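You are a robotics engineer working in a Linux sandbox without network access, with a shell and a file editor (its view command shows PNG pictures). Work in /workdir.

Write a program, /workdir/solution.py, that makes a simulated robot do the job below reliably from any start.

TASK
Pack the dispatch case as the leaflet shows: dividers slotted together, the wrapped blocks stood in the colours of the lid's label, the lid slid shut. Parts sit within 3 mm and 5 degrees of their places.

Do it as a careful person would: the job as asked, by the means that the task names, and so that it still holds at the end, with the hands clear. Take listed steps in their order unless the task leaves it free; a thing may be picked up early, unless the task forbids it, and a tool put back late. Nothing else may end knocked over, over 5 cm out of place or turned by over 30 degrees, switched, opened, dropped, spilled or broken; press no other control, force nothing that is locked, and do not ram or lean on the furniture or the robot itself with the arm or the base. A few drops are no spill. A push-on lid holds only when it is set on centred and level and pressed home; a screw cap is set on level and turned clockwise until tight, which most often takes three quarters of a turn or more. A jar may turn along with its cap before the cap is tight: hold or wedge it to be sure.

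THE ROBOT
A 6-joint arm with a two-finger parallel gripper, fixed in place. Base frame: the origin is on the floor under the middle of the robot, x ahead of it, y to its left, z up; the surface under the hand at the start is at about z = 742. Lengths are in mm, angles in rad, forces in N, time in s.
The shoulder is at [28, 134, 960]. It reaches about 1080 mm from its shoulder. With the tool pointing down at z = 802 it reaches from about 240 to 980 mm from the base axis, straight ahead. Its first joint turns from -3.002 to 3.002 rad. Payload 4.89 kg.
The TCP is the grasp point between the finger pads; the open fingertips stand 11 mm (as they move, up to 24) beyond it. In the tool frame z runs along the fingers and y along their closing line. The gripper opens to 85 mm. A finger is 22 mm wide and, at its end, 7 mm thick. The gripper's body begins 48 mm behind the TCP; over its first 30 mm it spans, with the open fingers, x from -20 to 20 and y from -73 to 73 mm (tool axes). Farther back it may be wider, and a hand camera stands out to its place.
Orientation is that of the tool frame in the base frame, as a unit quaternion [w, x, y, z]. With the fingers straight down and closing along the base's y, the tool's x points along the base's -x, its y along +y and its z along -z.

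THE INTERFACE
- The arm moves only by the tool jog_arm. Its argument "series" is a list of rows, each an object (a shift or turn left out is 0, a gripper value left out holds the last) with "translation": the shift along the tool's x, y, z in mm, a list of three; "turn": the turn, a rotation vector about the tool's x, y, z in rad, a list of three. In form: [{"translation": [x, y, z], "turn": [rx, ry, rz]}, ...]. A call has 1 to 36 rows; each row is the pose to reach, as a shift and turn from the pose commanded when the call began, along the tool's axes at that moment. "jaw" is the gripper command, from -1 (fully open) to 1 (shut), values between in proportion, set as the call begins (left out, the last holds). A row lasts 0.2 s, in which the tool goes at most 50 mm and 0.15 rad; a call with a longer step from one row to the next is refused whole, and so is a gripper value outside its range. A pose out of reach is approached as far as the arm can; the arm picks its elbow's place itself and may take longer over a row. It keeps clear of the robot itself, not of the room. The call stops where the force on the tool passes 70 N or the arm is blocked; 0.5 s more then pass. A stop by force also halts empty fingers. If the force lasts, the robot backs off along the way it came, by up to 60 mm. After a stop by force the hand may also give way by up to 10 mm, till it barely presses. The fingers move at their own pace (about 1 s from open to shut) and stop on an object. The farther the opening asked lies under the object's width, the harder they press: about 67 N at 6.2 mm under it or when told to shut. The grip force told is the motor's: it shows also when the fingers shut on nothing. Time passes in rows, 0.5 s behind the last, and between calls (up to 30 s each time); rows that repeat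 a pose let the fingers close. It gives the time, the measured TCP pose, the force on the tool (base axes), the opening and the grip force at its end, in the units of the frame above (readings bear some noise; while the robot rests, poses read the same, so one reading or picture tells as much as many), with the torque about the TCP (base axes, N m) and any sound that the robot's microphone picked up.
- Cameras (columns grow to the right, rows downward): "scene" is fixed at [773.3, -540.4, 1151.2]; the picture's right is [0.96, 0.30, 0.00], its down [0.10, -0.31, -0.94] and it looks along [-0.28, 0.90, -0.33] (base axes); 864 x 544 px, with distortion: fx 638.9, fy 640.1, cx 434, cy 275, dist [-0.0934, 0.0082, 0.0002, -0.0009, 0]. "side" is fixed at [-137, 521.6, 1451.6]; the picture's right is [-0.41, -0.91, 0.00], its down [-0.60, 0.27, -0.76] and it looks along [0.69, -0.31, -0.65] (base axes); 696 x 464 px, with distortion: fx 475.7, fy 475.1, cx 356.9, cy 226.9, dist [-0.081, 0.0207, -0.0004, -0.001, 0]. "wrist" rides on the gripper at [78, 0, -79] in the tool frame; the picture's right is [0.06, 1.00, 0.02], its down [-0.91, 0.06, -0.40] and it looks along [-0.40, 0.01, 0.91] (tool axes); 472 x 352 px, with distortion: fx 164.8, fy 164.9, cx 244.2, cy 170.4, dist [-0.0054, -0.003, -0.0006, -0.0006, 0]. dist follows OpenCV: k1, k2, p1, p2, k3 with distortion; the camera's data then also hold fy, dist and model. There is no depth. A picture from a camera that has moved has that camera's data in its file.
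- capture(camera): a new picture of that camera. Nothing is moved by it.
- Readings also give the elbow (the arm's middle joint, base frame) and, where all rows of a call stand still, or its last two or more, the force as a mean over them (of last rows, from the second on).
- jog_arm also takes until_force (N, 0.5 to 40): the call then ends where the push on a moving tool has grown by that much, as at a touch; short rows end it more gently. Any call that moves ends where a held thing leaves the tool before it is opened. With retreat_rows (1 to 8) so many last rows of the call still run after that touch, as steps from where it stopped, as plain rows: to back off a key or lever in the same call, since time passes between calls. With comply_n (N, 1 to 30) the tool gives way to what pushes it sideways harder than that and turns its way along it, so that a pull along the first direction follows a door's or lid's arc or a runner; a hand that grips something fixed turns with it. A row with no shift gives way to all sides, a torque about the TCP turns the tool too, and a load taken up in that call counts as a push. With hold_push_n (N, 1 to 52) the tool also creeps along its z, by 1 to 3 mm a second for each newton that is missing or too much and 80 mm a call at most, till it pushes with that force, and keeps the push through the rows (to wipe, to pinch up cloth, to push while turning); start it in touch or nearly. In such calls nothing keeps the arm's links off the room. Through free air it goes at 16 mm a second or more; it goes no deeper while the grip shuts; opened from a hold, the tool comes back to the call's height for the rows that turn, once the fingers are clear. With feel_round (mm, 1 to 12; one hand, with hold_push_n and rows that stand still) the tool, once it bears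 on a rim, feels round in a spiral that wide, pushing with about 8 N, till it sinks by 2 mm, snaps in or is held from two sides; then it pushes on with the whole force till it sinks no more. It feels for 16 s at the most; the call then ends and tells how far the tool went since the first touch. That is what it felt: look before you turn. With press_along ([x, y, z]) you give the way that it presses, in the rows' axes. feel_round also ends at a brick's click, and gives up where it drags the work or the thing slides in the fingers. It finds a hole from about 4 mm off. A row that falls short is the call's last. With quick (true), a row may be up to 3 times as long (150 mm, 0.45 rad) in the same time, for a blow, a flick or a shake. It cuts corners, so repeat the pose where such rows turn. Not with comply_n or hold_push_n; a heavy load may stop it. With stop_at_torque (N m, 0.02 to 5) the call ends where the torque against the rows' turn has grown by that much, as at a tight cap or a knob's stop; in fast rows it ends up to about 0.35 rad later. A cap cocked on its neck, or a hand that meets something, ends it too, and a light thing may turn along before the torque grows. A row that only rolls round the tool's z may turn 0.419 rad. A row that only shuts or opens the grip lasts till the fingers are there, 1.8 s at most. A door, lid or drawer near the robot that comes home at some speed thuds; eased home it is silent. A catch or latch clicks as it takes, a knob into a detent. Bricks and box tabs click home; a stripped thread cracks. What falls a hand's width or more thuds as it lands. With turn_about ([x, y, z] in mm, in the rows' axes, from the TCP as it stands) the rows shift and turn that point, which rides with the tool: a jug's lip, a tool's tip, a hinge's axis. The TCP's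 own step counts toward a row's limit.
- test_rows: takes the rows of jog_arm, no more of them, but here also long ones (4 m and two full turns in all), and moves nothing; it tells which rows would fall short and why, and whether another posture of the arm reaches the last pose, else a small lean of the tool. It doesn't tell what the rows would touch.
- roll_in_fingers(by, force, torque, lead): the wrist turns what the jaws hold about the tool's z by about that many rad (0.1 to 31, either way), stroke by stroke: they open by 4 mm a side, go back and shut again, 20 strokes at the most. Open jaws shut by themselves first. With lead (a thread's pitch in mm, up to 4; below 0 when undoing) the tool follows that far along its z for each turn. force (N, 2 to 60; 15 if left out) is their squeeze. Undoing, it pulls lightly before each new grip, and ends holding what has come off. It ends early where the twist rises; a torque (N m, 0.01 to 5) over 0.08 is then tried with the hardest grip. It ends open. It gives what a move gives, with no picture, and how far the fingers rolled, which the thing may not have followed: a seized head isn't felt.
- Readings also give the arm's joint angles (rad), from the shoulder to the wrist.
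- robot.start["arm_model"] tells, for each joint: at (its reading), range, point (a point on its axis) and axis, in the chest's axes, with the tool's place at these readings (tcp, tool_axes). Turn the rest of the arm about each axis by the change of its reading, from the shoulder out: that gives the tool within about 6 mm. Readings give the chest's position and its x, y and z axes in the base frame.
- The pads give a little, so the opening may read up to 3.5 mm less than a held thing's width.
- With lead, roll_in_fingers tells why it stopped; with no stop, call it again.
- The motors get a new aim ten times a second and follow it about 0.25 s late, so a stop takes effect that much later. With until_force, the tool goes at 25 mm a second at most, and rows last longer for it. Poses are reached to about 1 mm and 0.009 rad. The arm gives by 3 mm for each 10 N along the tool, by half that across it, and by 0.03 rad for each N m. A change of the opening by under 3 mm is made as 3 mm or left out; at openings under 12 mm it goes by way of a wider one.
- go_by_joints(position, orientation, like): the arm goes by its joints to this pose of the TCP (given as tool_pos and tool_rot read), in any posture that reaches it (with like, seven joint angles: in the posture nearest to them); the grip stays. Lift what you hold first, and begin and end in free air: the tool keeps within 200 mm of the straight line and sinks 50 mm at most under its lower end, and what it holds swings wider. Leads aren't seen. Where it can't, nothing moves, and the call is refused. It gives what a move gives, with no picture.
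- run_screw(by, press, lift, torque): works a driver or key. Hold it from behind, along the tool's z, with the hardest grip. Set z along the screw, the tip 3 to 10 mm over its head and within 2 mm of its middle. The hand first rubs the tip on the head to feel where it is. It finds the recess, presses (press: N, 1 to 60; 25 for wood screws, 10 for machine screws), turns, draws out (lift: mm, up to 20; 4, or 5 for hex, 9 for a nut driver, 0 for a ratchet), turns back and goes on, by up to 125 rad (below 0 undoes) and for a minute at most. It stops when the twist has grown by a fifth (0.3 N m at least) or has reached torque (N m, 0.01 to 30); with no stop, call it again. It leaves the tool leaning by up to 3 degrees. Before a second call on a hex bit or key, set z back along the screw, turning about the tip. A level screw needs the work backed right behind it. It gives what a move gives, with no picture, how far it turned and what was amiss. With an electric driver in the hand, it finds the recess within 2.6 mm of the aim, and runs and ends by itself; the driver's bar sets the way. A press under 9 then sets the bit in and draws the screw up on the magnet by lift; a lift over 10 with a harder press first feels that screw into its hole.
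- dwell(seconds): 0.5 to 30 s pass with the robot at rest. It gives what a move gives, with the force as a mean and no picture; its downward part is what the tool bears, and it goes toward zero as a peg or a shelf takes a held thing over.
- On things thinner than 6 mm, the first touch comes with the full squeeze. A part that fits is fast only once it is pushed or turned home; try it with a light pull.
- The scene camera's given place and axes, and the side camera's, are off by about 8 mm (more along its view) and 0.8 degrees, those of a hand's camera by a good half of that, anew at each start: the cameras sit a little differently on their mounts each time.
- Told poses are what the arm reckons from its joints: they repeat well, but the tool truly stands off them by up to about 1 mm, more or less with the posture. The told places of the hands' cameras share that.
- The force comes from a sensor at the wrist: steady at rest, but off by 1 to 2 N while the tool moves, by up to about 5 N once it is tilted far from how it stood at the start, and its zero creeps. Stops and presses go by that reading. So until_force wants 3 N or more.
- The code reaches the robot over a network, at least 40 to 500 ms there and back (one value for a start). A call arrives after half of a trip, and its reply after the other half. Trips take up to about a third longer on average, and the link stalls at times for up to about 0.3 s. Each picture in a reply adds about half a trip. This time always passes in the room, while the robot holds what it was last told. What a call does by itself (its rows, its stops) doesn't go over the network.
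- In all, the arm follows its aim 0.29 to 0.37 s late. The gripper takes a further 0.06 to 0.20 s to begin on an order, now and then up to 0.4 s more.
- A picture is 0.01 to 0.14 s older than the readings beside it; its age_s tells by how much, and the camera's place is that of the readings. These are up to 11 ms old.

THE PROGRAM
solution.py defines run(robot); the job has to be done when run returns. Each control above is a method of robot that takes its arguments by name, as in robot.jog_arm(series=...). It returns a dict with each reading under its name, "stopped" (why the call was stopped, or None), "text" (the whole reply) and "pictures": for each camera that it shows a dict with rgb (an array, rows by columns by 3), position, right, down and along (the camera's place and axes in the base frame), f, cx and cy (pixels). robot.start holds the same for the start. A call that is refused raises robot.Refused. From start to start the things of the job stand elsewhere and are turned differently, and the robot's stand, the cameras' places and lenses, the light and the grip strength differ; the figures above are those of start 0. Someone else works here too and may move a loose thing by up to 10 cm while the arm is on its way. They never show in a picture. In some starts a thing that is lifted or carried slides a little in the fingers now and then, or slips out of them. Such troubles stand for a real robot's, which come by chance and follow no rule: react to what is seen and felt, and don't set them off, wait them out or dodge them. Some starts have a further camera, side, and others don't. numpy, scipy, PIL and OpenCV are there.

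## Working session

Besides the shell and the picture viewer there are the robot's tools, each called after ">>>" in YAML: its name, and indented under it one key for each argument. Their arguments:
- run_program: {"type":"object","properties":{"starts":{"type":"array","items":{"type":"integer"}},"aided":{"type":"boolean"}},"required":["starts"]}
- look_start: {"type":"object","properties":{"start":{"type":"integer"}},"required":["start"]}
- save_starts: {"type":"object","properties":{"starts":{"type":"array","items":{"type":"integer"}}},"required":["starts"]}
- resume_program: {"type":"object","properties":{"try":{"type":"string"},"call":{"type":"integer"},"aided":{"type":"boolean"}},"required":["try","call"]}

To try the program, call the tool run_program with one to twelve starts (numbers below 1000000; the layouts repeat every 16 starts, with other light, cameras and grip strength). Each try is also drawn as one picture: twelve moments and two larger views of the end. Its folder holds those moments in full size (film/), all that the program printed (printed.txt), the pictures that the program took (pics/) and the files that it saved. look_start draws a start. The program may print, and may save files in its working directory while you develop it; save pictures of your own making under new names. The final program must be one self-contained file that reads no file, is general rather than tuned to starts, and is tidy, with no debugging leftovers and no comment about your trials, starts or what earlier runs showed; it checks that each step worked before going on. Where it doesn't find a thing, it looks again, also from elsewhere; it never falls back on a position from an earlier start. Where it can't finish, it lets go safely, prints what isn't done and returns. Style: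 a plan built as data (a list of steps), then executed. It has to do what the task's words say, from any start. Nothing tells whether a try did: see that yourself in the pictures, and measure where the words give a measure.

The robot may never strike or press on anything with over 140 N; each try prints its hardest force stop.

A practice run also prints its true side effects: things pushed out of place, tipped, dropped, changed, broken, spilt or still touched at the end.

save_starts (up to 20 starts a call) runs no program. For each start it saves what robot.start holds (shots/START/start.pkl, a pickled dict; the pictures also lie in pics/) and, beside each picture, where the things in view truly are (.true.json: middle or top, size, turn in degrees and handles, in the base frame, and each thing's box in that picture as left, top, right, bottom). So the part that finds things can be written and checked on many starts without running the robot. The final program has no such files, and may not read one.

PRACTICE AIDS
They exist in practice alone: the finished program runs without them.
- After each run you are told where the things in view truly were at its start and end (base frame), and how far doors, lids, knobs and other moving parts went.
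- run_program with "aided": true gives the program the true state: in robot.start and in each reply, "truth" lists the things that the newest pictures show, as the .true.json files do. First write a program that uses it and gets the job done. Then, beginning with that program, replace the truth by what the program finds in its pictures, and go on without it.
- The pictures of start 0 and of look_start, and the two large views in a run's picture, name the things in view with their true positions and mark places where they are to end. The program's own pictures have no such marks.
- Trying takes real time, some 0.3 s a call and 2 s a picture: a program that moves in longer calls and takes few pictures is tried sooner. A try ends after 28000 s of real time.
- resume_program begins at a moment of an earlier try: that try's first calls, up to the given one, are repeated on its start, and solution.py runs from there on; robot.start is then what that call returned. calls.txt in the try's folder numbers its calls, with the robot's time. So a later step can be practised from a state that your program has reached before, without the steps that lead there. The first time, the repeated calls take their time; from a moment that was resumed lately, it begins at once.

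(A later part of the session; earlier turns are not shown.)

```bash
cd /workdir; cat src/p3_vision.py
```

```text
# ---------------------------------------------------------------- pictures

def hand_hulls(opening):
    """The hand as convex solids in the tool frame, each given by its corners."""
    half, tip = opening / 2, fingertip(opening)
    sections = [[(11, half, tip), (11, half + 7, tip), (8, half + 14, tip - 8), (11, half, tip - 46),
                 (8, half + 15, tip - 46)],
                [(14, half, tip - 40), (14, half + 35, tip - 46), (14, 72, -62), (14, 75, -85), (20, 4, -85),
                 (20, half, tip - 60)],
                [(20, 0, -48), (20, 20, -48), (38, 0, -85), (38, 45, -85)]]
    return [np.array([(a * x, b * y, z) for x, y, z in section for a in (-1, 1)])
            for section in sections for b in (-1, 1)]


@lru_cache
def hand_points(opening):
    """Points all over the hand, its camera and the wrist, in the tool frame."""
    boxes = [((20, 100), (-25, 25), (-115, -70)), ((-62, -30), (-25, 25), (-120, -73)), ((-45, 45), (-45, 45), (-300, -120))]
    hulls = hand_hulls(opening) + [np.array(list(product(*box))) for box in boxes]
    lines = [np.linspace(a, b, 5) for hull in hulls for a, b in combinations(hull, 2)]
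    return np.unique(np.vstack(lines).round(1), axis=0)


def told_pose(picture):
    pose = shift(*picture["position"])
    pose[:3, :3] = Rotation.from_matrix(np.array([picture["right"], picture["down"], picture["along"]]).T).as_matrix()
    return pose


class View:
    """A picture of the hand camera. `bracket` is its told pose on the tool; `mount`, shared by all views, corrects it."""

    def __init__(self, picture, bracket, mount, opening):
        self.told, self.mount = told_pose(picture), mount
        self.tool = self.told @ inv(bracket)
        self.focal = np.array([picture["f"], picture.get("fy", picture["f"])])
        self.centre = np.array([picture["cx"], picture["cy"]])
        self.dist = np.array(picture.get("dist", np.zeros(5)), float)
        self.rgb = np.asarray(picture["rgb"], np.float32)
        self.covers, self.ground = [], np.zeros(3)
        hand = np.zeros(self.rgb.shape[:2], np.uint8)
        for hull in hand_hulls(opening):
            local = apply(inv(self.pose) @ self.tool, hull)
            corners = local[:, :2] / np.maximum(local[:, 2:], 3.0) * self.focal + self.centre
            cv2.fillConvexPoly(hand, cv2.convexHull(corners.round().astype(np.int32)), 1)
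        self.free = cv2.dilate(hand, np.ones((7, 7), np.uint8)) == 0
        self.free[:3] = self.free[-3:] = self.free[:, :3] = self.free[:, -3:] = False

    @property
    def pose(self):
        return self.told @ self.mount

    def pixels(self, local):
        """Where points given in the camera's frame fall in the picture."""
        depth = np.maximum(local[..., 2], np.hypot(local[..., 0], local[..., 1]) / 2.6 + 1e-6)
        x, y = local[..., 0] / depth, local[..., 1] / depth
        k1, k2, p1, p2, k3 = self.dist
        r2 = x * x + y * y
        radial = 1 + r2 * (k1 + r2 * (k2 + r2 * k3))
        u = x * radial + 2 * p1 * x * y + p2 * (r2 + 2 * x * x)
        v = y * radial + 2 * p2 * x * y + p1 * (r2 + 2 * y * y)
        return np.stack([u, v], -1) * self.focal + self.centre

    def shows(self, local):
        """Pixels of points in the camera's frame, and which of them are in the picture and clear of the hand."""
        uv = self.pixels(local)
        rows, columns = self.free.shape
        seen = self.free[np.clip(uv[..., 1] + 0.5, 0, rows - 1).astype(int),
                         np.clip(uv[..., 0] + 0.5, 0, columns - 1).astype(int)]
        return uv, seen & (np.hypot(local[..., 0], local[..., 1]) < 1.7 * local[..., 2])

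    def colours(self, points):
        """The colours at points in the base frame (an array of rows by columns), and which points are seen."""
        uv, seen = self.shows(apply(inv(self.pose), points))
        return cv2.remap(self.rgb, uv.astype(np.float32), None, cv2.INTER_LINEAR, None, cv2.BORDER_REPLICATE), seen

    def tones(self, points):
        """Like `colours`, but as logarithms and against the colour of the bench top."""
        colours, seen = self.colours(points)
        return np.log(colours + 10) - self.ground, seen

    def balance(self, ground, z):
        """Takes the commonest colour near `ground` for that of the bench top: the exposure varies."""
        self.ground = ground
        tones, seen = self.tones(plane_grid(self.pose[:2, 3], 300, z, 6))
        tones, mode = np.vstack([tones[seen], np.zeros((20, 3))]), np.zeros(3)
        for _ in range(8):
            off = tones - mode
            weights = np.exp(-0.5 * ((off - 0.7 * off.mean(1, keepdims=True)) ** 2).sum(1) / 0.06 ** 2)
            mode = weights @ tones / weights.sum()
        self.ground = ground + mode

    def smooth(self, uv):
        return np.stack([map_coordinates(self.rgb[..., c], [uv[..., 1], uv[..., 0]], order=3, prefilter=False,
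                                         mode="nearest") for c in range(3)], -1)

    def edges_near(self, uv, normals, reach):
        """For each pixel the offset along its normal to the likeliest edge within reach, and that edge's contrast."""
        steps = np.arange(-reach - 1, reach + 1.01, 0.5)
        at, aside = uv[:, None] + normals[:, None] * steps[:, None], normals[:, None, ::-1] * (0.5, -0.5)
        left, right = self.smooth(at + aside), self.smooth(at - aside)
        profile = (left + right) / 2
        slope = np.linalg.norm(profile[:, 2:] - profile[:, :-2], axis=2)
        before, here, after = slope[:, :-2], slope[:, 1:-1], slope[:, 2:]
        offsets = steps[2:-2] + 0.25 * (after - before) / np.maximum(2 * here - before - after, 1e-6)
        askew = np.linalg.norm(left - right, axis=2)[:, 2:-2]
        contrast = np.sqrt(np.maximum(0, here ** 2 - 4 * askew ** 2)) / (1.5 + 0.025 * profile[:, 2:-2].mean(2))
        contrast *= (here >= before) & (here > after)
        best = (contrast / (contrast + 3) * np.exp(-0.5 * (steps[2:-2] / reach) ** 2)).argmax(1)
        rows = np.arange(len(uv))
        return np.clip(offsets[rows, best], -reach, reach), contrast[rows, best]


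# ---------------------------------------------------------------- fitting shapes to pictures

class Match:
    """The edges found in one view near those that a thing would show."""

    def __init__(self, view, thing, camera, reach):
        points = thing.points(thing.shape.points)
        local = apply(inv(camera), points)
        uv, seen = view.shows(local)
        along = view.pixels(local + thing.shape.directions @ (inv(camera) @ thing.pose)[:3, :3].T) - uv
        length = np.linalg.norm(along, axis=1)
        seen &= ~thing.hides(camera[:3, 3], points) & (length > 0.1)
        for cover in view.covers:
            if not cover.may_be(thing):
                seen &= ~cover.hides(camera[:3, 3], points, 2.0)
        self.view, self.nominal = view, thing.shape.points[seen]
        self.normals = along[seen, ::-1] * (1, -1) / length[seen, None]
        self.offsets, contrast = view.edges_near(uv[seen], self.normals, reach)
        self.found = uv[seen] + self.normals * self.offsets[:, None]
        self.share = np.minimum(1.0, length[seen] / 0.6)
        self.weights = self.share * contrast ** 2 / (contrast ** 2 + 1)

    def misses(self, thing, camera):
        uv = self.view.pixels(apply(inv(camera) @ thing.pose, self.nominal * thing.scale))
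        return ((uv - self.found) * self.normals).sum(1)


def fit(views, arrange, spread, reaches):
    """Finds the parameters with which things best lie on the edges in the views.

    `arrange(x)` gives a (thing, camera pose) for each view; `spread` is how far each parameter may be from 0.
    Returns the parameters and the share of the things' edges that the views bear out.
    """
    spread = np.array(spread, float)
    x = np.zeros(len(spread))
    for reach in reaches:
        matches = [Match(view, *placed, reach) for view, placed in zip(views, arrange(x))]
        weights = np.concatenate([m.weights for m in matches])

        def misses(at):
            return np.concatenate([m.misses(*placed) for m, placed in zip(matches, arrange(at))])

        start = misses(x)
        slopes = np.array([(misses(x + d) - start) / 1e-3 for d in np.diag(spread) * 1e-3]).T
        change = np.zeros(len(x))
        for width in reach * np.array([1.0, 0.5, 0.3, 0.25, 0.25]):
            trust = 4 * weights / (1 + ((start + slopes @ change) / width) ** 2)
            normal = slopes.T @ (slopes * trust[:, None]) + np.eye(len(x))
            change = -np.linalg.solve(normal, slopes.T @ (trust * start) + x / spread)
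        x = x + change * spread
    borne = weights * np.exp(-0.5 * (misses(x) / 0.7) ** 2)
    return x, borne.sum() / (sum(m.share.sum() for m in matches) + 5)


def settle(thing, views, spread=(6, 6, 0, 0, 0, 0.15, 0), reaches=(4, 2.5, 1.5), pivot=np.eye(4)):
    """The thing, fitted to the views. `spread` frees its x, y, z, its turns about them at `pivot`, and its scale."""
    spread = np.array(spread, float)
    free = spread > 0

    def placed(x):
        d = np.zeros(7)
        d[free] = x
        pose = thing.pose @ pivot @ shift(*d[:3]) @ turn(*d[3:6]) @ inv(pivot)
        return replace(thing, pose=pose, scale=thing.scale + d[6])

    cameras = [view.pose for view in views]
    x, score = fit(views, lambda x: product([placed(x)], cameras), spread[free], reaches)
    return replace(placed(x), score=score)


def best_fit(guesses, views, *how):
    return max((settle(guess, views, *how) for guess in guesses), key=lambda thing: thing.score, default=None)


def calibrate(mount, sightings, reaches):
    """Fits the camera's mount, the bench's height, the scale and the things' places to (thing, view) pairs."""
    things = list({id(thing): thing for thing, _ in sightings}.values())

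    def mounted(x):
        return mount @ shift(*x[:3]) @ turn(*x[3:6])

    def placed(x):
        return [replace(thing, pose=thing.pose @ shift(a, b, x[6]) @ turn(z=c), scale=thing.scale + x[7])
                for thing, (a, b, c) in zip(things, x[8:].reshape(-1, 3))]

    def arrange(x):
        moved, correction = placed(x), mounted(x)
        return [(moved[things.index(thing)], view.told @ correction) for thing, view in sightings]

    spread = [4, 4, 4, 0.01, 0.01, 0.01, 10, 0.03] + [10, 10, 0.05] * len(things)
    x, score = fit([view for _, view in sightings], arrange, spread, reaches)
    for thing, moved in zip(things, placed(x)):
        thing.pose, thing.scale = moved.pose, moved.scale
    mount[:] = mounted(x)
    return score


def plane_grid(middle, radius, z, cell):
    ticks = np.arange(-int(radius / cell), int(radius / cell) + 1) * cell
    x, y = np.meshgrid(middle[0] + ticks, middle[1] + ticks)
    return np.dstack([x, y, np.full_like(x, z)])


def edge_field(views, grid, cover):
    """The edges that the views agree on in a level plane, as complex numbers of twice the edge normal's angle."""
    total, count = np.zeros(grid.shape[:2], np.complex64), np.zeros(grid.shape[:2], np.float32)
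    for view in views:
        colours, seen = view.colours(grid)
        if cover:
            seen &= ~cover.hides(view.pose[:3, 3], grid.reshape(-1, 3), 2.0).reshape(seen.shape)
        seen = cv2.erode(seen.astype(np.uint8), np.ones((3, 3), np.uint8))
        way = grid - view.pose[:3, 3]
        weight = seen * np.minimum(1.0, 300 ** 2 * np.abs(way[..., 2]) / np.linalg.norm(way, axis=2) ** 3)
        tones = cv2.GaussianBlur(np.log(colours + 30), (0, 0), 0.6)
        dx, dy = cv2.Scharr(tones, -1, 1, 0) / 32, cv2.Scharr(tones, -1, 0, 1) / 32
        energy = cv2.dilate((dx * dx + dy * dy).sum(2), np.ones((3, 3), np.uint8))
        total += weight * ((dx + 1j * dy) ** 2).sum(2) / (energy + 0.035 ** 2)
        count += weight
    return total / np.maximum(count + 0.1, 0.3)


def candidates(kind, views, middle, radius, z, scale, count, cell=2.0, period=PI, cover=None):
    """The places within `radius` of `middle` where the top face of a thing standing at height z fits best."""
    shape = SHAPES[kind]
    on_top = np.isclose(shape.points[:, 2], shape.top)
    points = shape.points[on_top] @ (1, 1j, 0) * scale / cell
    normals = -(shape.directions[on_top] @ (1, 1j, 0)) ** 2
    size = int(np.abs(points).max()) + 2
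    grid = plane_grid(middle, radius + size * cell, z + shape.top * scale, cell)
    edges = edge_field(views, grid, cover)
    planes = [np.ascontiguousarray(part, np.float32) for part in (edges.real, edges.imag)]
    best, best_yaw = np.full(edges.shape, -1.0, np.float32), np.zeros(edges.shape)
    for yaw in np.linspace(0, period, int(period * size / 1.6), endpoint=False):
        at = points * np.exp(1j * yaw) + size * (1 + 1j)
        kernel = np.zeros((2 * size + 1,) * 2, complex)
        np.add.at(kernel, (at.imag.round().astype(int), at.real.round().astype(int)), normals * np.exp(2j * yaw))
        score = sum(cv2.filter2D(plane, -1, np.float32(part / len(points)), borderType=cv2.BORDER_CONSTANT)
                    for plane, part in zip(planes, (kernel.real, kernel.imag)))
        best_yaw[score > best] = yaw
        best = np.maximum(best, score)
    best[np.linalg.norm(grid[..., :2] - middle, axis=2) > radius] = -1
    found = []
    while len(found) < count and best.max() > 0.05:
        at = np.unravel_index(best.argmax(), best.shape)
        found.append(Thing(kind, shift(*grid[at][:2], z) @ turn(z=best_yaw[at]), scale, float(best[at])))
        cv2.circle(best, (int(at[1]), int(at[0])), 7, -1, -1)
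    return found



# ---------------------------------------------------------------- colours
# Each colour as its brightness and redness against the bench top, and how far each may be off.

TONES = {
    "label": {"copper": (-0.1, 1.05, 0.7, 0.9), "silver": (0.35, 0.0, 0.7, 0.7), "dark": (-0.55, 0.4, 0.7, 0.7)},
    "block": {"copper": (-0.9, 1.65, 0.9, 0.9), "silver": (-0.15, 0.0, 0.8, 0.4), "dark": (-1.4, 0.9, 0.8, 0.8)},
    "long": {"cream": (0.5, 0.25, 0.55, 0.45)},
    "short": {"brown": (-0.35, 0.55, 0.75, 0.35)},
    "leaflet": {"white": (0.5, 0.05, 0.4, 0.4)},
}
SWATCHES = {
    "block": list(product((-5, 5), (-5, 5), (12, 24, 36, 48))),
    "long": [(x, 0, 31.5) for x in (-60, -55, -50, -22, -17, -12, 12, 17, 22, 50, 55, 60)],
    "short": [(x, 0, 31.5) for x in range(-44, 45, 8)],
    "leaflet": [(x, 0.5 * z, z) for x in range(-180, 181, 20) for z in (6, 18)],
}


def colour_at(points, views, palette):
    """The name of the colour that the views show at the points; empty if it is none of the palette."""
    tones = np.vstack([tones[seen] for tones, seen in (view.tones(points[None]) for view in views)])
    if not len(tones):
        return ""
    red, green, blue = np.median(tones, axis=0)
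    tone = np.array([(red + green + blue) / 3, red - blue])
    off = {name: np.linalg.norm((tone - known[:2]) / known[2:]) for name, known in palette.items()}
    return min(off, key=off.get) if min(off.values()) < 1 else ""


def colour_of(thing, views):
    return colour_at(thing.points(SWATCHES[thing.kind]), views, TONES[thing.kind])


def relief(views, grid):
    """How high whatever stands on each point of the bench may be, going by where the views show the bare top."""
    heights, standing = np.zeros(grid.shape[:2]), np.ones(grid.shape[:2], bool)
    for level in range(0, 150, 10):
        looks = bare = 0
        for view in views:
            tones, seen = view.tones(grid + level * UP)
            shade = tones.mean(2)
            tint = np.linalg.norm(tones - shade[..., None], axis=2)
            looks, bare = looks + seen, bare + (seen & (tint < 0.09) & (-0.45 < shade) & (shade < 0.2))
        standing &= bare <= 0.25 * looks
        heights[standing] = level + 10
    return heights
```

```bash
cd /workdir; cat src/p4_bench.py
```

```text
# ---------------------------------------------------------------- the bench

BENCH_Z = 742.0
CRUISE = 175.0
CAMERA_OUT = 80.0
ON_BENCH = (6, 6, 0, 0, 0, 0.15, 0)
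SEARCHES = {  # kind: how many places are tried, the turn that leaves it alike, its foot's height, the least merit
    "long": (20, PI, 3, 0.3), "short": (70, PI, 3, 0.3), "block": (40, PI / 2, 0, 0.16),
}


class Bench:
    """Knows what stands where, from the pictures of the hand camera, and moves the hand about above it all."""

    def __init__(self, robot, arm):
        self.robot, self.arm = robot, arm
        self.bracket, self.mount = inv(arm.pose) @ told_pose(robot.start["pictures"]["wrist"]), np.eye(4)
        self.z, self.scale, self.ground = BENCH_Z, 1.0, np.zeros(3)
        self.case = self.leaflet = self.grid = self.heights = None
        self.label = {}
        self.loose = []     # parts on the bench
        self.packed = []    # parts in the case, in its frame
        self.held = None    # the part in the hand, in the tool's frame

    def things(self):
        fixed = [thing for thing in (self.case, self.leaflet) if thing]
        return fixed + self.loose + [part.moved(self.case.pose) for part in self.packed]

    # ---- room to move

    def bulk(self, tool, opening):
        return apply(tool, hand_points(round(opening)))

    def clearance(self, points, ignore=None):
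        """How far the points keep from the bench and the known things."""
        low = points[:, 2].min() - self.z
        return min([low] + [thing.distances(points).min() for thing in self.things() if thing is not ignore])

    def crowding(self, points):
        """How deep the points may reach into things that are no part of the job."""
        cells = (points[:, 1::-1] - self.grid[0, 0, 1::-1]) / (self.grid[0, 1, 0] - self.grid[0, 0, 0])
        heights = map_coordinates(self.heights, cells.T, order=0, mode="nearest")
        return max(0.0, (heights + self.z - points[:, 2]).max())

    def rise(self):
        lack = self.z + CRUISE - self.arm.aim[2, 3]
        if lack > 1:
            self.arm.move_by(lack * UP, step=25)

    def travel(self, goal, **options):
        """Goes up, across and down to the goal, keeping in front of the leaflet."""
        self.rise()
        arm, over = self.arm, shift(z=max(0.0, self.z + CRUISE - goal[2, 3])) @ goal
        across = arm.path(arm.aim, over)
        if self.leaflet:
            points = hand_points(round(arm.opening))[::7]
            points = np.vstack([points, self.held.points(self.held.shape.points)]) if self.held else points
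            lack = 20 - min(self.leaflet.distances(apply(pose, points)).min() for pose in across)
            if lack > 0:
                back = shift(*-self.leaflet.pose[:3, 1] * (2 * lack + 20))
                corners = [arm.aim, back @ arm.aim, back @ over, over]
                across = [pose for a, b in zip(corners, corners[1:]) for pose in arm.path(a, b)]
        if not arm.follow(across + [over] + arm.path(over, goal, 25) + [goal], **options):
            raise Trouble("the arm was stopped on its way")

    # ---- looking

    def look(self):
        picture = self.robot.capture(camera="wrist")["pictures"]["wrist"]
        view = View(picture, self.bracket, self.mount, self.arm.opening)
        view.balance(self.ground, self.z)
        view.covers = [thing for thing in self.things() if thing is not self.leaflet]
        view.covers += [self.held.moved(view.tool)] if self.held else []
        return view

    def look_from(self, xy, height, roll=0.0, lean=0.0):
        """A view with the TCP over `xy`, or as near as the arm gets; at roll 0 the camera is on the robot's side."""
        bearing = self.arm.bearing(xy)
        for nearer in range(0, 600, 20):
            pose = pointing_down(*(xy - nearer * unit(bearing)), self.z + height, bearing + PI + roll, lean)
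            if self.arm.posture(pose)[2] > 30:
                break
        self.travel(pose)
        return self.look()

    def sweep(self, wide=False):
        """Views all along the bench, from in front of the leaflet."""
        middle = apply(inv(self.leaflet.pose), self.case.pose[:3, 3])[0]
        way, side = (1.3, 1) if wide else (1.0, -1)
        stops = [(x - side * CAMERA_OUT, -200, side * PI / 2, 0.0) for x in (-240, -80, 80, 230, 380)]
        stops += [(x, -190, 0.0, 0.15) for x in (420, 220, 20, -200)]
        return [self.look_from(apply(self.leaflet.pose, (middle + way * x, y, 0))[:2], 190, roll, lean)
                for x, y, roll, lean in stops]

    # ---- finding things

    def find_lid(self, views, middle, radius, spread=ON_BENCH):
        lid = best_fit(candidates("lid", views, middle, radius, self.z, self.scale, 4, cell=3), views, spread)
        return lid if lid and lid.score > 0.45 else None

    def find_case(self, views, middle, radius):
        guesses = candidates("case", views, middle, radius, self.z, self.scale, 3, cell=3, period=2 * PI)
        case = best_fit([guess.nudged(turn(z=flip)) for guess in guesses for flip in (0, PI)], views)
        if not case or case.score < 0.4:
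            raise Trouble("the case is not to be seen")
        self.case = case
        for view in views:
            view.covers = [cover for cover in view.covers if cover.kind != "case"] + [case]

    def find_leaflet(self, views):
        away = unit(self.arm.bearing(self.case.xy))
        feet = candidates("leaflet", views, self.case.xy + 120 * away, 220, self.z, 1.0, 30, cell=4, cover=self.case)
        feet = [foot.nudged(turn(z=PI * (foot.pose[:2, 1] @ away < 0))) for foot in feet]
        feet = [foot for foot in feet if colour_of(foot, views) and (foot.xy - self.case.xy) @ foot.pose[:2, 1] > 55]
        guesses = [replace(foot.nudged(shift(x=along)), scale=scale)
                   for foot in feet[:3] for along, scale in ((0, 1.0), (-25, 0.92), (25, 0.92))]
        leaflet = best_fit(guesses, views, (30, 5, 0, 0, 0, 0.03, 0.1), (16, 10, 6, 3, 1.5))
        if not leaflet or leaflet.score < 0.35:
            raise Trouble("the leaflet is not to be seen")
        self.leaflet = leaflet

    def find_parts(self, kind, views, middle, radius):
        """Adds the parts of a kind that stand on the bench, the surest first."""
        count, period, foot, least = SEARCHES[kind]
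        found = []
        for guess in candidates(kind, views, middle, radius, self.z + foot, self.scale, count, period=period):
            if colour_of(guess, views):
                part = self.refit(guess, views)
                found.append(replace(part, score=part.score * guess.score, colour=colour_of(part, views)))
        for part in sorted(found, key=lambda part: -part.score):
            if part.score > least and part.colour and self.clearance(part.points(SWATCHES[kind])) > 8:
                self.loose.append(part)

    @staticmethod
    def refit(part, views):
        if part.kind in DIVIDER_HALF:
            return best_fit([part.nudged(shift(x=x)) for x in (0, -5, 5)], views, (4, 4, 1.5, 0, 0, 0.1, 0))
        return settle(part, views)

    def take_stock(self, views):
        """Finds the case and all loose parts anew, and how high everything else on the bench stands."""
        self.find_case(views, self.case.xy, 150)
        lid = self.find_lid(views, self.case.xy, 450)
        self.loose = [lid] if lid else []
        for kind in SEARCHES:
            self.find_parts(kind, views, self.case.xy, 560)
        self.grid = plane_grid(self.case.xy, 620, self.z, 5)
        heights, cells = relief(views, self.grid), self.grid.reshape(-1, 3) + 4 * UP
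        for thing in self.things():
            heights[thing.distances(cells).reshape(heights.shape) < 12] = 0
        self.heights = cv2.dilate(heights, np.ones((3, 3), np.uint8))

    def survey(self, wide=False):
        self.loose = []
        self.take_stock(self.sweep(wide))

    def check_case(self, view):
        """Follows small shifts of the case."""
        case = settle(self.case, [view], (5, 5, 0, 0, 0, 0.05, 0), (6, 3, 2, 1.5))
        if case.score < 0.3:
            raise Trouble("the case is not where it was")
        self.case = case

    # ---- the first look round

    def spot_lid(self):
        """Looks for the lid from high up, first where the scene camera points."""
        scene = self.robot.start["pictures"]["scene"]
        eye, along = np.array(scene["position"]), np.array(scene["along"])
        bearing = self.arm.bearing(eye + along * (self.z + 60 - eye[2]) / along[2])
        for aside in (0.0, 0.5, -0.5, -1.0, 0.1, 1.0):
            view = self.look_from(self.arm.shoulder[:2] + 480 * unit(bearing + aside), 300, lean=0.2)
            lid = self.find_lid([view], view.pose[:2, 3], 450, (8, 8, 15, 0, 0, 0.1, 0))
            if lid:
                return lid, view
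        raise Trouble("the lid is not to be seen")

    def calibrate(self, things, views, reaches):
        score = calibrate(self.mount, list(product(things, views)), reaches)
        if score < 0.45:
            self.mount[:] = np.eye(4)
            raise Trouble("the views don't agree")
        self.z, self.scale = things[0].pose[2, 3], things[0].scale

    def get_bearings(self):
        """Finds everything, reads the label, and measures the camera's mount, the bench's height and the scale."""
        self.case, self.loose = None, []
        lid, lookout = self.spot_lid()
        over = lid.xy + 30 * unit(self.arm.bearing(lid.xy))
        views = [lookout] + [self.look_from(over, 135, roll) for roll in (-2.4, -0.9, 0.7, 2.2)]
        self.calibrate([lid], views, (10, 8, 6, 4, 2.5, 1.5))
        ring = lid.points([[(*unit(angle) * (115, 95), 0) for angle in np.linspace(0, 2 * PI, 60)]])
        around = np.vstack([colours[seen] for colours, seen in (view.colours(ring) for view in views)])
        self.ground = np.log(np.median(around, axis=0) + 10)
        for view in views:
            view.balance(self.ground, self.z)
        self.read_label(lid, views)
        self.find_case(views, lid.xy, 380)
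        over = self.case.xy - 70 * unit(self.arm.bearing(self.case.xy))
        views += [self.look_from(over, 190, roll) for roll in (PI / 2, -PI / 2)]
        self.find_leaflet(views)
        sweep = self.sweep()
        self.calibrate([lid, self.case], views + sweep, (4, 2.5, 1.5, 1.5))
        self.leaflet.pose[2, 3] = self.z
        self.take_stock(sweep)

    def read_label(self, lid, views):
        for column, row in product(COLUMNS, ROWS):
            x, y = LABEL_PITCH * (column, row)
            swatch = lid.points([(x + np.sign(x) * a, y + b, BOARD) for a in (3, 7) for b in (-5, 0, 5)])
            self.label[column, row] = colour_at(swatch, views, TONES["label"])
        if not all(self.label.values()):
            raise Trouble("the label can't be read")

    def raise_by(self, error):
        """Takes up a felt error of height: everything seen, and so the camera too, is that much higher."""
        self.z += error
        for thing in [self.case, self.leaflet] + self.loose:
            thing.pose = shift(z=error) @ thing.pose
        self.mount[:] = inv(self.bracket) @ shift(z=-error) @ self.bracket @ self.mount
```

```bash
cd /workdir; cat src/p5_skills.py src/p6_plan.py dev/tail.py
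```

```text
# ---------------------------------------------------------------- handling the parts

@dataclass(frozen=True)
class Hold:
    """How a kind of part is held: its width there, the height of the fingertips on it, and the jaws' openings."""
    width: float
    tips: float
    room: float
    squeeze: float


HOLDS = {
    "long": Hold(BOARD, DIVIDER_TOP - 13, 16, 7), "short": Hold(BOARD, DIVIDER_TOP - 13, 16, 7),
    "block": Hold(BLOCK_SIDE, BLOCK_TOP - 13, 12, 5), "lid": Hold(KNOB_WIDTH, 10, 20, 8),
}
RELEASE_ROOM = 7.0
WIGGLES = ((0, 1, 0), (0, 2, 1), (0, 2, -1), (1, 2, 0), (-1, 2, 0), (2, 2, 0), (-2, 2, 0))  # along, across, twist


class Packer:
    """The steps of the job. Each checks its own work and raises Trouble where that fails."""

    def __init__(self, robot):
        self.arm = Arm(robot)
        self.bench = Bench(robot, self.arm)

    def width(self, kind):
        return HOLDS[kind].width * self.bench.scale

    def grip(self, kind, yaw, lean=0.0):
        """The tool's pose in the frame of a part that it holds."""
        height = HOLDS[kind].tips * self.bench.scale + 3 - 12 * abs(lean)
        return pointing_down(0, 0, height, yaw, lean) @ shift(z=3 - fingertip(self.width(kind)))

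    def merit(self, tool, opening, ignore=None):
        """How well the hand can stand at a pose; below 0 it can't."""
        if not self.arm.reaches(tool, shift(z=self.bench.z + CRUISE - tool[2, 3]) @ tool):
            return -100.0
        points = self.bench.bulk(tool, opening)
        room = self.bench.clearance(points, ignore) - 1
        drawbacks = self.bench.crowding(points) / 40 + 0.1 * self.arm.posture(tool)[1] ** 2
        return min(room, 4.0) / (1 + drawbacks) if room > 0 else room

    # ---- touching

    def touch(self, x, y, z, yaws, margin, force):
        """Sets the shut fingers down on a point of the case. Returns how much higher than `z` they met it."""
        bench, arm = self.bench, self.arm

        def tool(yaw, above):
            return bench.case.at(x, y, z) @ pointing_down(0, 0, fingertip(0) + above, yaw)

        yaw = max(yaws, key=lambda yaw: self.merit(tool(yaw, 5), 0))
        bench.travel(tool(yaw, RIM - z + 20), jaw=1.0)
        bench.check_case(bench.look())
        arm.move(tool(yaw, RIM - z + margin), step=15)
        free = arm.follow(arm.path(arm.aim, tool(yaw, margin), 5) + arm.path(tool(yaw, margin), tool(yaw, -margin - 4), 1),
                          until_force=force)
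        error = arm.pose[2, 3] - tool(yaw, 0)[2, 3]
        bench.rise()
        if free:
            raise Trouble("the fingers met nothing")
        return error

    def get_ready(self):
        self.bench.get_bearings()
        self.bench.raise_by(self.touch(WALL / 2 - CASE_X, 0, RIM, np.arange(4) * PI / 2, 8, 5))

    # ---- taking and letting go

    def holding(self):
        held = self.bench.held
        return bool(held) and self.arm.squeeze > 8 and abs(self.arm.opening + 1 - self.width(held.kind)) < 3.2

    def take(self, part, grip):
        bench, arm, hold = self.bench, self.arm, HOLDS[part.kind]
        bench.travel(shift(z=55) @ part.pose @ grip, jaw=jaw_command(self.width(part.kind) + hold.room))
        view = bench.look()
        seen = bench.refit(part, [view])
        if seen.score < 0.3 or part.colour and colour_of(seen, [view]) != part.colour:
            raise Trouble("the part is not where it was")
        goal = seen.pose @ grip
        arm.move(shift(z=24) @ goal, step=15, rest=1)
        if not arm.move(goal, step=4, until_force=6):
            raise Trouble("the fingers met something on the way down")
        arm.jaws(self.width(part.kind) - hold.squeeze)
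        bench.loose.remove(part)
        bench.held = replace(part, pose=inv(grip))
        if not self.holding():
            self.let_go()
            raise Trouble("the fingers didn't close on the part")
        arm.move_by(20 * UP, step=7)

    def let_go(self):
        self.arm.jaws(max(self.arm.opening, self.width(self.bench.held.kind)) + RELEASE_ROOM)
        self.bench.held = None

    def best_grip(self, parts, leans):
        """The merit of the best grip on any of the parts, that part, and the grip."""
        options = []
        for part, lean in product(parts, leans):
            for yaw in np.arange(0, 2 * PI, SEARCHES[part.kind][1]):
                grip = self.grip(part.kind, yaw, lean)
                merit = self.merit(part.pose @ grip, self.width(part.kind) + HOLDS[part.kind].room, part)
                options.append((merit, part, grip))
        return max(options, key=lambda option: option[0] * (1 + option[1].score))

    def fetch(self, kind, colour, wanted):
        """Takes one of the `wanted` likeliest parts of a kind and colour with the hand upright."""
        parts = [part for part in self.bench.loose if (part.kind, part.colour) == (kind, colour)]
        parts = sorted(parts, key=lambda part: -part.score)[:wanted]
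        if not parts:
            raise Trouble("no such part is to be seen")
        merit, part, grip = self.best_grip(parts, [0.0])
        if merit > 0:
            return self.take(part, grip)
        for lean in (0.25, 0.45, 0.65, 0.85):
            merit, part, grip = self.best_grip(parts, [lean, -lean])
            if merit > 0:
                self.take(part, grip)
                return self.take(*self.best_grip([self.set_down()], [0.0])[1:])
        raise Trouble("the hand can't get at the part")

    def set_down(self):
        """Stands the held part on a free place of the bench."""
        bench, arm, held = self.bench, self.arm, self.bench.held
        cells = bench.grid.reshape(-1, 3)
        room = cv2.distanceTransform(np.uint8(bench.heights == 0), cv2.DIST_L2, 5).ravel() * 5
        room = np.min([room] + [thing.distances(cells + 4 * UP) for thing in bench.things()], axis=0)
        room = np.minimum(room - np.abs(held.shape.boxes[0, 0, :2]).max(), 45)
        cost = np.linalg.norm(cells[:, :2] - arm.aim[:2, 3], axis=1) - 15 * room
        cost += 20 * np.maximum(0, np.abs(np.linalg.norm(cells[:, :2] - arm.shoulder[:2], axis=1) - 690) - 150)
        places = [shift(*cell[:2], bench.z) @ turn(z=yaw) for cell in cells[np.argsort(cost)[:200:25]]
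                  for yaw in np.arange(8) * PI / 4]
        place = max(places, key=lambda place: self.merit(place @ inv(held.pose), arm.opening + RELEASE_ROOM))
        bench.travel(shift(z=65) @ place @ inv(held.pose))
        goal = place @ inv(self.check_held(bench.look()).pose)
        arm.move(shift(z=62) @ goal)
        arm.follow(arm.path(arm.aim, shift(z=5) @ goal, 5) + arm.path(shift(z=5) @ goal, shift(z=-1) @ goal, 1),
                   until_force=4)
        if arm.pose[2, 3] - goal[2, 3] > 4:
            raise Trouble("the part met something on the way down")
        self.let_go()
        arm.move_by(40 * UP, step=10)
        bench.loose.append(replace(held, pose=place))
        return bench.loose[-1]

    # ---- bringing a part to the case

    def check_held(self, view):
        """Sees how the held part sits in the fingers."""
        bench = self.bench
        if not self.holding():
            raise Trouble("the part has slipped out of the fingers")
        part = bench.held.moved(view.tool)
        pads = inv(bench.held.pose) @ shift(z=fingertip(self.arm.opening) - 6)
        spread = (2, 1, 2, 0.02, 0.03, 0.05, 0) if part.kind == "lid" else (2, 0.3, 1, 0, 0.015, 0.004, 0)
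        part = settle(part, [view], spread, (6, 4, 2.5, 1.5), pads)
        bench.held = replace(bench.held, pose=inv(view.tool) @ part.pose)
        return bench.held

    def line_up(self, place):
        """Brings the held part to a pose in the case's frame, going by pictures that show both."""
        bench = self.bench
        for _ in range(4):
            view = bench.look()
            bench.check_case(view)
            error = inv(view.tool) @ bench.case.pose @ place @ inv(self.check_held(view).pose)
            _log("error", error[:3, 3], rotvec(error) * 1000)
            if self.arm.correct(error, step=4, rest=2, until_force=6) <= 1:
                return

    def turned_best(self, place, yaws, drops):
        """The place, turned so that the hand has most room, and from how far above it the part must be let go."""
        bench = self.bench

        def merit(yaw, drop):
            tool = bench.case.pose @ shift(z=drop) @ place @ turn(z=yaw) @ inv(bench.held.pose)
            return self.merit(tool, self.width(bench.held.kind) + RELEASE_ROOM)

        for drop in drops:
            best, yaw = max((merit(yaw, drop), yaw) for yaw in yaws)
            if best > 0:
                return place @ turn(z=yaw), drop
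        raise Trouble("the hand has no room at the case")

    def work_in(self, pose):
        """Goes down to a pose just past an edge. If the part bears on the edge, wiggles it there till it sinks in."""
        arm = self.arm
        free = arm.force[2]
        arm.move(pose, step=2, rest=2)
        for along, across, twist in WIGGLES:
            if arm.force[2] - free < 2:
                break
            print("wiggle", along, across, twist, round(arm.force[2] - free, 1))
            sweep = [0, 0.5, 1, 0.5, 0, -0.5, -1, -0.5, 0]
            arm.follow([pose @ shift(along, across * k) @ turn(z=twist * LEAST_TURN) for k in sweep] + [pose] * 3)
        return arm.force[2] - free < 2

    def lower_in(self, place, edges):
        """Lowers the held part into the case, past edges at the given heights, as far as the hand has room; lets go."""
        bench, arm = self.bench, self.arm
        yaws = np.arange(0, 2 * PI, SEARCHES[bench.held.kind][1])
        place, drop = self.turned_best(place, yaws, np.arange(1, 45, 1.5))
        above = (RIM - FLOOR) * bench.scale + 4
        bench.travel(bench.case.pose @ shift(z=above + 12) @ place @ inv(bench.held.pose))
        self.line_up(shift(z=above) @ place)
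        start = arm.aim
        if all(self.work_in(shift(z=-round(7 + (RIM - edge) * bench.scale)) @ start) for edge in edges):
            arm.move(shift(z=drop - above) @ start, step=3, until_force=5)
        short = arm.pose[2, 3] - (start[2, 3] + drop - above)
        if short > 6:
            arm.move(start, step=10)
            raise Trouble("the part doesn't go in")
        part = replace(bench.held, pose=place)
        self.let_go()
        arm.move_by((above + 8 - drop) * UP, step=12, rest=1)
        return part

    # ---- the steps

    def slot_divider(self, kind, x, y, yaw):
        bench = self.bench
        if not bench.held:
            wanted = {"long": 2, "short": 3}[kind] - sum(part.kind == kind for part in bench.packed)
            self.fetch(kind, next(iter(TONES[kind])), wanted)
        part = self.lower_in(shift(*np.multiply((x, y, FLOOR), bench.scale)) @ turn(z=yaw), (RIM, SILL))
        proud = self.touch(x, y, FLOOR + DIVIDER_TOP, (yaw, yaw + PI), 4, 8)
        print(kind, "proud", round(proud, 1))
        if abs(proud) > 2:
            raise Trouble("the divider isn't seated")
        bench.packed.append(part)

    def stand_block(self, column, row):
        bench = self.bench
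        colour = bench.label[column, row]
        if not bench.held:
            wanted = list(bench.label.values()).count(colour) - sum(part.colour == colour for part in bench.packed)
            self.fetch("block", colour, wanted)
        part = self.lower_in(shift(*np.multiply((column * PITCH, row * PITCH, FLOOR), bench.scale)), ())
        view = bench.look()
        bench.check_case(view)
        seen = settle(part.moved(bench.case.pose), [view], (2, 2, 0, 0, 0, 0.1, 0))
        bench.packed.append(part)

    def slide_lid(self):
        bench, arm = self.bench, self.arm
        height = (SILL + LIP - BOARD) / 2 * bench.scale
        entry = shift((CASE_X + LID_X) * bench.scale + 4, 0, height)
        shut = shift((WALL - CASE_X + LID_X) * bench.scale, 0, height)
        if not bench.held:
            lids = [part for part in bench.loose if part.kind == "lid"]
            if not lids:
                raise Trouble("the lid is not to be seen")
            lid = lids[0]

            def merit(flip, yaw):
                grip = self.grip("lid", yaw)
                poses = [lid.pose @ turn(z=flip), bench.case.pose @ entry, bench.case.pose @ shift(z=3) @ shut]
                return min(self.merit(pose @ grip, 40, lid) for pose in poses) * (2 - np.cos(yaw))

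            flip, yaw = max(product((0, PI), np.arange(4) * PI / 2), key=lambda option: merit(*option))
            lid.pose = lid.pose @ turn(z=flip)
            self.take(lid, self.grip("lid", yaw))
        bench.travel(bench.case.pose @ shift(z=30) @ entry @ inv(bench.held.pose))
        for z in (0, 0.8, -0.8, 1.6, -1.6):
            self.line_up(shift(z=z) @ entry)
            start, inward = arm.aim, -bench.case.pose[:3, 0]
            arm.move_by(12 * inward, step=1.5, rest=1, until_force=4)
            view = bench.look()
            bench.check_case(view)
            at = inv(bench.case.pose) @ view.tool @ self.check_held(view).pose
            print("lid in", round(entry[0, 3] - at[0, 3], 1))
            if entry[0, 3] - at[0, 3] > 10:
                break
            arm.move(start, step=5, rest=1)
        else:
            raise Trouble("the lid doesn't go in")
        arm.move_by((at[0, 3] - shut[0, 3] - 5) * inward, step=5, until_force=8)
        arm.move_by(6.5 * inward, step=1, until_force=4)
        self.let_go()
        arm.move_by(40 * UP, step=10, rest=1)
        view = bench.look()
        bench.check_case(view)
        lid = settle(Thing("lid", bench.case.pose @ shut, bench.scale), [view], (5, 2, 2, 0.02, 0.02, 0.03, 0))
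        print("lid", (inv(bench.case.pose @ shut) @ lid.pose)[:3, 3].round(1), round(lid.score, 2))

    def recover(self, wide):
        """Gets clear and looks at everything afresh."""
        if self.bench.held and not self.holding():
            self.let_go()
        self.bench.rise()
        if self.bench.heights is not None:
            self.bench.survey(wide)


# ---------------------------------------------------------------- the job

ATTEMPTS = 3


def plan():
    """The leaflet's steps in its order, each as (name, action, arguments)."""
    steps = [("find the parts and read the label", Packer.get_ready, ())]
    steps += [(f"slot in long divider {n}", Packer.slot_divider, ("long", 0, y * PITCH, 0))
              for n, y in enumerate((0.5, -0.5), 1)]
    steps += [(f"slot in short divider {n}", Packer.slot_divider, ("short", x * PITCH, 0, PI / 2))
              for n, x in enumerate((-1, 0, 1), 1)]
    steps += [(f"stand block {n} of row {m}", Packer.stand_block, (column, row))
              for m, row in enumerate(ROWS, 1) for n, column in enumerate(COLUMNS, 1)]
    return steps + [("slide the lid shut", Packer.slide_lid, ())]


def run(robot):
    packer, steps = Packer(robot), plan()
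    for index, (name, action, arguments) in enumerate(steps):
        for attempt in range(ATTEMPTS):
            try:
                if attempt:
                    packer.recover(wide=attempt % 2 == 0)
                action(packer, *arguments)
                break
            except Trouble as trouble:
                print(f"{name}: {trouble}")
        else:
            print("Not done:", "; ".join(step[0] for step in steps[index:]))
            return
    print("The case is packed and shut.")


# ======== development logging
import sys as _sys, time as _time, pickle as _pickle, builtins as _b, traceback as _tb
np.set_printoptions(precision=2, suppress=True, linewidth=200)
_L=[]; _FITS=[]; _N=[0]; _TR={}; _VIEWS={}; _B=[None]; _OUT=[]
def _log(*a): _L.append(f"[{_N[0]}] "+" ".join(str(x) for x in a))
def print(*a): _log("PRINT",*a); _OUT.append(f"[{_N[0]}]"+" ".join(str(x) for x in a)[:110])
class _Robot:
    def __init__(s,r): s.r=r; s.start=r.start; s.Refused=r.Refused; s.truth(r.start)
    def truth(s,o):
        for t in o.get('truth') or []:
            p=np.array(t['centre'],float); old=_TR.setdefault(t['name'],[])
            if not any(np.linalg.norm(p-q)<2.5 and abs(y-t.get('yaw',0))<2.5 for q,y in old):
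                old.append((p,t.get('yaw',0))); _log("TRUTH",t['name'],t['centre'],t.get('yaw'),t.get('foot_top_z'))
    def __getattr__(s,n):
        def call(**k):
            o=getattr(s.r,n)(**k); _N[0]+=1; s.truth(o)
            if n!='capture':
                f=_sys._getframe(1)
                while f.f_code.co_name in ('follow','move','move_by','jaws','_follow'): f=f.f_back
                snd=[x for x in o['text'].split('\n') if 'sound' in x.lower() or 'reach' in x.lower() or 'thud' in x.lower() or 'click' in x.lower()]
                _log(f.f_code.co_name,f.f_lineno,len(k.get('series',[])),{a:round(b,2) if isinstance(b,float) else b for a,b in k.items() if a!='series'} or '','t',o['time'],o['tool_pos'],'F',o.get('mean force',o['ft_force']),'T',o['torque'],'op',o['opening'],o['gripper_force'],o['stopped'] or '',snd or '')
            return o
        return call
_settle=settle
def settle(thing,views,*a,**k):
    r=_settle(thing,views,*a,**k)
    if len(views)==1:
        f=_sys._getframe(1)
        while f.f_code.co_name in ('<genexpr>','best_fit','refit'): f=f.f_back
        d=inv(thing.pose)@r.pose
        _log('  fit',f.f_code.co_name,r.kind,r.colour,r.pose[:3,3],round(np.degrees(yaw_of(r.pose)),1),'d',d[:3,3],(rotvec(d)*1000).round(0),'sc',round(r.score,2))
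        _FITS.append((getattr(views[0],'n',0),r.kind,r.pose,r.scale,r.score,f.f_code.co_name))
    return r
_look=Bench.look
def _lk(self,*a,**k):
    v=_look(self,*a,**k); v.n=_N[0]; _B[0]=self
    _VIEWS[v.n]=dict(opening=self.arm.opening,mount=self.mount.copy(),bracket=self.bracket,ground=self.ground,z=self.z,by=_sys._getframe(1).f_code.co_name,
        covers=[(c.kind,c.pose.copy(),c.scale,c.score,c.colour) for c in v.covers])
    return v
Bench.look=_lk
_stock=Bench.take_stock
def _ts(self,*a,**k):
    t=_time.process_time(); r=_stock(self,*a,**k)
    _log('STOCK',round(_time.process_time()-t,1),'z',round(self.z,1),'scale',round(self.scale,3),'mount',self.mount[:3,3],rotvec(self.mount)*1000)
    for t in [self.case,self.leaflet]+self.loose: _log('    ',t.kind,t.colour,t.pose[:3,3],round(np.degrees(yaw_of(t.pose)),1),round(t.pose[2,2],2),round(t.score,2))
    return r
Bench.take_stock=_ts
_plan=plan
def plan():
    def wrap_(name,act):
        def f(*a): _log('=====',name); return act(*a)
        return f
    return [(n,wrap_(n,a),*g) for n,a,*g in _plan()]
_run=run
def run(robot):
    try: _run(_Robot(robot))
    except Exception: _log(_tb.format_exc()); _OUT.append(_tb.format_exc()[-600:])
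    finally:
        open('log.txt','w').write("\n".join(_L)+"\n"); _pickle.dump((_VIEWS,_FITS),open('views.pkl','wb'))
        _b.print("\n".join(_OUT[-3:]),'cpu',round(_time.process_time()))
```

```bash
cd /workdir; cat dev/lib.py dev/show.py dev/sum.sh dev/lg.sh dev/mont.py; ls runs | tail -20; ls runs/011* | head -30; dev/sum.sh 011
```

```text
import glob,sys,time,pickle
sys.path.insert(0,'/workdir/dev')
for f in sorted(glob.glob('/workdir/src/p*.py')): exec(compile(open(f).read(),f,'exec'))
from mont import mont
np.set_printoptions(precision=2,suppress=True,linewidth=200)
def draw(view,things,k=2,mask=True):
    im=cv2.resize(view.rgb[...,::-1].astype('u1'),None,fx=k,fy=k,interpolation=cv2.INTER_CUBIC)
    if mask:
        m=cv2.resize(view.free.astype('u1'),None,fx=k,fy=k); cv2.drawContours(im,cv2.findContours(m,cv2.RETR_LIST,1)[0],-1,(255,0,0),1)
    for t in things:
        P=t.points(t.shape.points); uv,s=view.shows(apply(inv(view.pose),P)); s&=~t.hides(view.pose[:3,3],P)
        for u in ((uv[s]+.5)*k-.5).round().astype(int): cv2.circle(im,tuple(map(int,u)),0 if k<3 else 1,(0,255,0),-1)
    return im
def desc(t): return f"{t.kind} {t.colour} {t.pose[:3,3]} yaw {np.degrees(yaw_of(t.pose)):.1f} s {t.scale:.3f} sc {t.score:.2f}"
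def load7(s):
    C=pickle.load(open('/workdir/dev/cal.pkl','rb'))
    T,log=pickle.load(open(f'/workdir/runs/007_start{s}/data.pkl','rb'))
    mount,lp,cp,sc=C[s]; br=inv(log[0][2])@told_pose(log[0][1])
    V=[View(p,br,mount,op) for tag,p,tool,op,aim in log]
    lid,case=Thing('lid',lp,sc),Thing('case',cp,sc)
    ring=lid.points([[(*(unit(a)*(115,95)),0) for a in np.linspace(0,2*PI,60)]])
    g=np.median(np.vstack([t[k] for t,k in (v.tones(ring) for v in V[:1]+V[10:14])]),0)
    for v in V: v.balance(g,cp[2,3]); v.covers=[case]
    return T,V,lid,case
import json,os
class Run:
    def __init__(s,name):
        s.d=f'/workdir/runs/{name}'; s.meta,s.fits=pickle.load(open(s.d+'/views.pkl','rb'))
    def view(s,n,mount=None):
        m=s.meta[n]; f=sorted(glob.glob(s.d+'/pics/*_wrist.png'),key=lambda x:int(os.path.basename(x).split('_')[0]))[-len(s.meta):][sorted(s.meta).index(n)][:-4]; p=json.load(open(f+'.json')); p['rgb']=cv2.imread(f+'.png')[...,::-1]
        v=View(p,m['bracket'],m['mount'] if mount is None else mount,m['opening']); v.balance(m['ground'],m['z']); v.covers=[Thing(*c) for c in m['covers']]; v.n=n
        return v
    def things(s,n): return [Thing(k,p,sc,score) for m,k,p,sc,score,by in s.fits if m==n]
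    def by(s,*names): return [n for n,m in s.meta.items() if m['by'] in names]
from lib import *
# show.py k cols crop run:n,n ...
k=int(sys.argv[1]); cols=int(sys.argv[2]); crop=int(sys.argv[3]); ims=[]
for a in sys.argv[4:]:
    name,ns=a.split(':'); R=Run(name)
    for n in map(int,ns.split(',')):
        v=R.view(n); im=draw(v,R.things(n) or v.covers,k,False)
        if crop:
            c=v.pixels(apply(inv(v.pose)@v.tool,(25,0,45))); x=int(np.clip(c[0]-crop,0,472-2*crop)); y=int(np.clip(c[1]-crop,0,352-2*crop))
            im=im[y*k:(y+2*crop)*k,x*k:(x+2*crop)*k].copy()
        cv2.putText(im,f'{name[9:]}:{n}',(3,14),0,.5,(0,255,255),1); ims.append(im)
mont(ims,'/workdir/dev/a.png',cols)
#!/bin/bash
for d in /workdir/runs/$1_start*; do echo "== $(basename $d)"; grep -E "PRINT|Error" $d/log.txt | sed 's/ PRINT//' | cut -c1-${2:-110} | tr '\n' ';'; echo; done
#!/bin/bash
# lg.sh run from to [pattern]
awk -v a=$2 -v b=$3 '{n=substr($1,2)+0; if(n>=a&&n<=b)print}' /workdir/runs/$1/log.txt | grep -E "${4:-.}" | sed -E "s/ t [0-9.]+//; s/: the force on the tool changed.*/ touch/; s/until_force/uf/; s/  +/ /g; s/, /,/g" | cut -c1-${5:-170}
import sys,cv2,numpy as np,os
def mont(files,out,cols,scale=1.0,crop=None):
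    ims=[]
    for f in files:
        i=cv2.imread(f) if isinstance(f,str) else f
        if crop: i=i[crop[1]:crop[3],crop[0]:crop[2]]
        i=cv2.resize(i,None,fx=scale,fy=scale,interpolation=cv2.INTER_CUBIC if scale>1 else cv2.INTER_AREA)
        if ims and i.shape!=ims[0].shape: i=cv2.resize(i,ims[0].shape[1::-1])
        if isinstance(f,str): cv2.putText(i,os.path.basename(f)[:-4],(3,14),0,0.45,(0,255,255),1)
        ims.append(i)
    while len(ims)%cols: ims.append(ims[0]*0)
    cv2.imwrite(out,np.vstack([np.hstack(ims[k:k+cols]) for k in range(0,len(ims),cols)]))
if __name__=='__main__':
    mont(sys.argv[4:],sys.argv[1],int(sys.argv[2]),float(sys.argv[3]))
006_start6
006_start8
007_start0
007_start1
007_start10
007_start13
007_start3
007_start6
007_start7
007_start8
008_start0
008_start1
008_start4
008_start7
009_start0
010_start13
011_start0
011_start1
011_start4
011_start7
runs/011_start0:
calls.txt
film
film.png
log.txt
pics
printed.txt
solution.py
views.pkl

runs/011_start1:
calls.txt
film
film.png
log.txt
pics
printed.txt
solution.py
views.pkl

runs/011_start4:
calls.txt
film
film.png
log.txt
pics
printed.txt
solution.py
views.pkl

== 011_start0
[54] wiggle 0 1 0 3.0;[56] wiggle 0 1 0 3.3;[66] long proud -0.5;[80] wiggle 0 1 0 5.6;[81] wiggle 0 2 1 4.0;[91] long proud -0.3;[114] short proud -0.2;[137] short proud -0.3;[149] wiggle 0 1 0 5.3;[150] wiggle 0 2 1 4.0;[151] wiggle 0 2 -1 3.0;[152] wiggle 1 2 0 3.4;[153] wiggle -1 2 0 4.3;[154] wiggle 2 2 0 3.0;[165] short proud -0.4;[171] stand block 1 of row 1: the fingers didn't close on the part;[196] stand block 1 of row 1: the fingers didn't close on the part;[221] stand block 1 of row 1: the fingers didn't close on the part;[221] Not done: stand block 1 of row 1; stand block 2 of row 1; stand block 3 of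 row 1; stand block 4 of row 1;
== 011_start1
[55] wiggle 0 1 0 6.3;[56] wiggle 0 2 1 6.8;[66] long proud -0.4;[88] long proud -0.0;[104] wiggle 0 1 0 17.3;[105] wiggle 0 2 1 16.1;[106] wiggle 0 2 -1 16.2;[107] wiggle 1 2 0 16.2;[108] wiggle -1 2 0 15.8;[111] slot in short divider 1: the part doesn't go in;[141] wiggle 0 1 0 17.8;[142] wiggle 0 2 1 17.3;[143] wiggle 0 2 -1 17.3;[144] wiggle 1 2 0 16.8;[145] wiggle -1 2 0 16.6;[146] wiggle 2 2 0 15.4;[147] wiggle -2 2 0 14.7;[149] slot in short divider 1: the part doesn't go in;[174] wiggle 0 1 0 15.0;[175] wiggle 0 2 1 15.4;[176] wiggle 0 2 -1 15.7;[177] wiggle 1 2 0 15.3;[178] wiggle -1 2 0 14.8;[179] wiggle 2 2 0 13.3;[180] wiggle -2 2 0 14.6;[182] slot in short divider 1: the part doesn't go in;[182] Not done: slot in short divider 1; slot in short divider 2; slot in short divider 3; stand block 1 of ro;
== 011_start4
[64] long proud -0.5;[77] wiggle 0 1 0 3.3;[88] long proud -0.5;[111] short proud -0.4;[135] short proud -0.6;[158] short proud -0.5;[164] stand block 1 of row 1: the fingers didn't close on the part;[189] stand block 1 of row 1: the fingers didn't close on the part;[210] stand block 1 of row 1: the part is not where it was;[210] Not done: stand block 1 of row 1; stand block 2 of row 1; stand block 3 of row 1; stand block 4 of row 1;
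== 011_start7
[55] wiggle 0 1 0 4.7;[56] wiggle 0 2 1 4.1;[66] long proud -0.3;[79] wiggle 0 1 0 6.3;[80] wiggle 0 2 1 5.1;[81] wiggle 0 2 -1 4.6;[82] wiggle 1 2 0 4.5;[83] wiggle -1 2 0 4.1;[84] wiggle 2 2 0 2.8;[86] wiggle 0 1 0 6.2;[87] wiggle 0 2 1 5.5;[97] long proud -0.3;[109] wiggle 0 1 0 3.9;[110] wiggle 0 2 1 3.6;[111] wiggle 0 2 -1 3.4;[112] wiggle 1 2 0 3.5;[123] short proud -0.4;[136] wiggle 0 1 0 3.7;[137] wiggle 0 2 1 3.6;[138] wiggle 0 2 -1 3.6;[139] wiggle 1 2 0 3.5;[140] wiggle -1 2 0 3.8;[141] wiggle 2 2 0 3.0;[142] wiggle -2 2 0 3.9;[144] slot in short divider 2: the part doesn't go in;[168] wiggle 0 1 0 3.6;[169] wiggle 0 2 1 4.1;[170] wiggle 0 2 -1 3.6;[171] wiggle 1 2 0 3.9;[172] wiggle -1 2 0 4.1;[173] wiggle 2 2 0 3.5;[174] wiggle -2 2 0 4.2;[176] slot in short divider 2: the part doesn't go in;[200] wiggle 0 1 0 3.2;[201] wiggle 0 2 1 3.5;[202] wiggle 0 2 -1 2.9;[203] wiggle 1 2 0 3.6;[204] wiggle -1 2 0 3.8;[205] wiggle 2 2 0 3.4;[206] wiggle -2 2 0 3.9;[208] slot in short divider 2: the part doesn't go in;[208] Not done: slot in short divider 2; slot in short divider 3; stand block 1 of row 1; stand block 2 of row;
```

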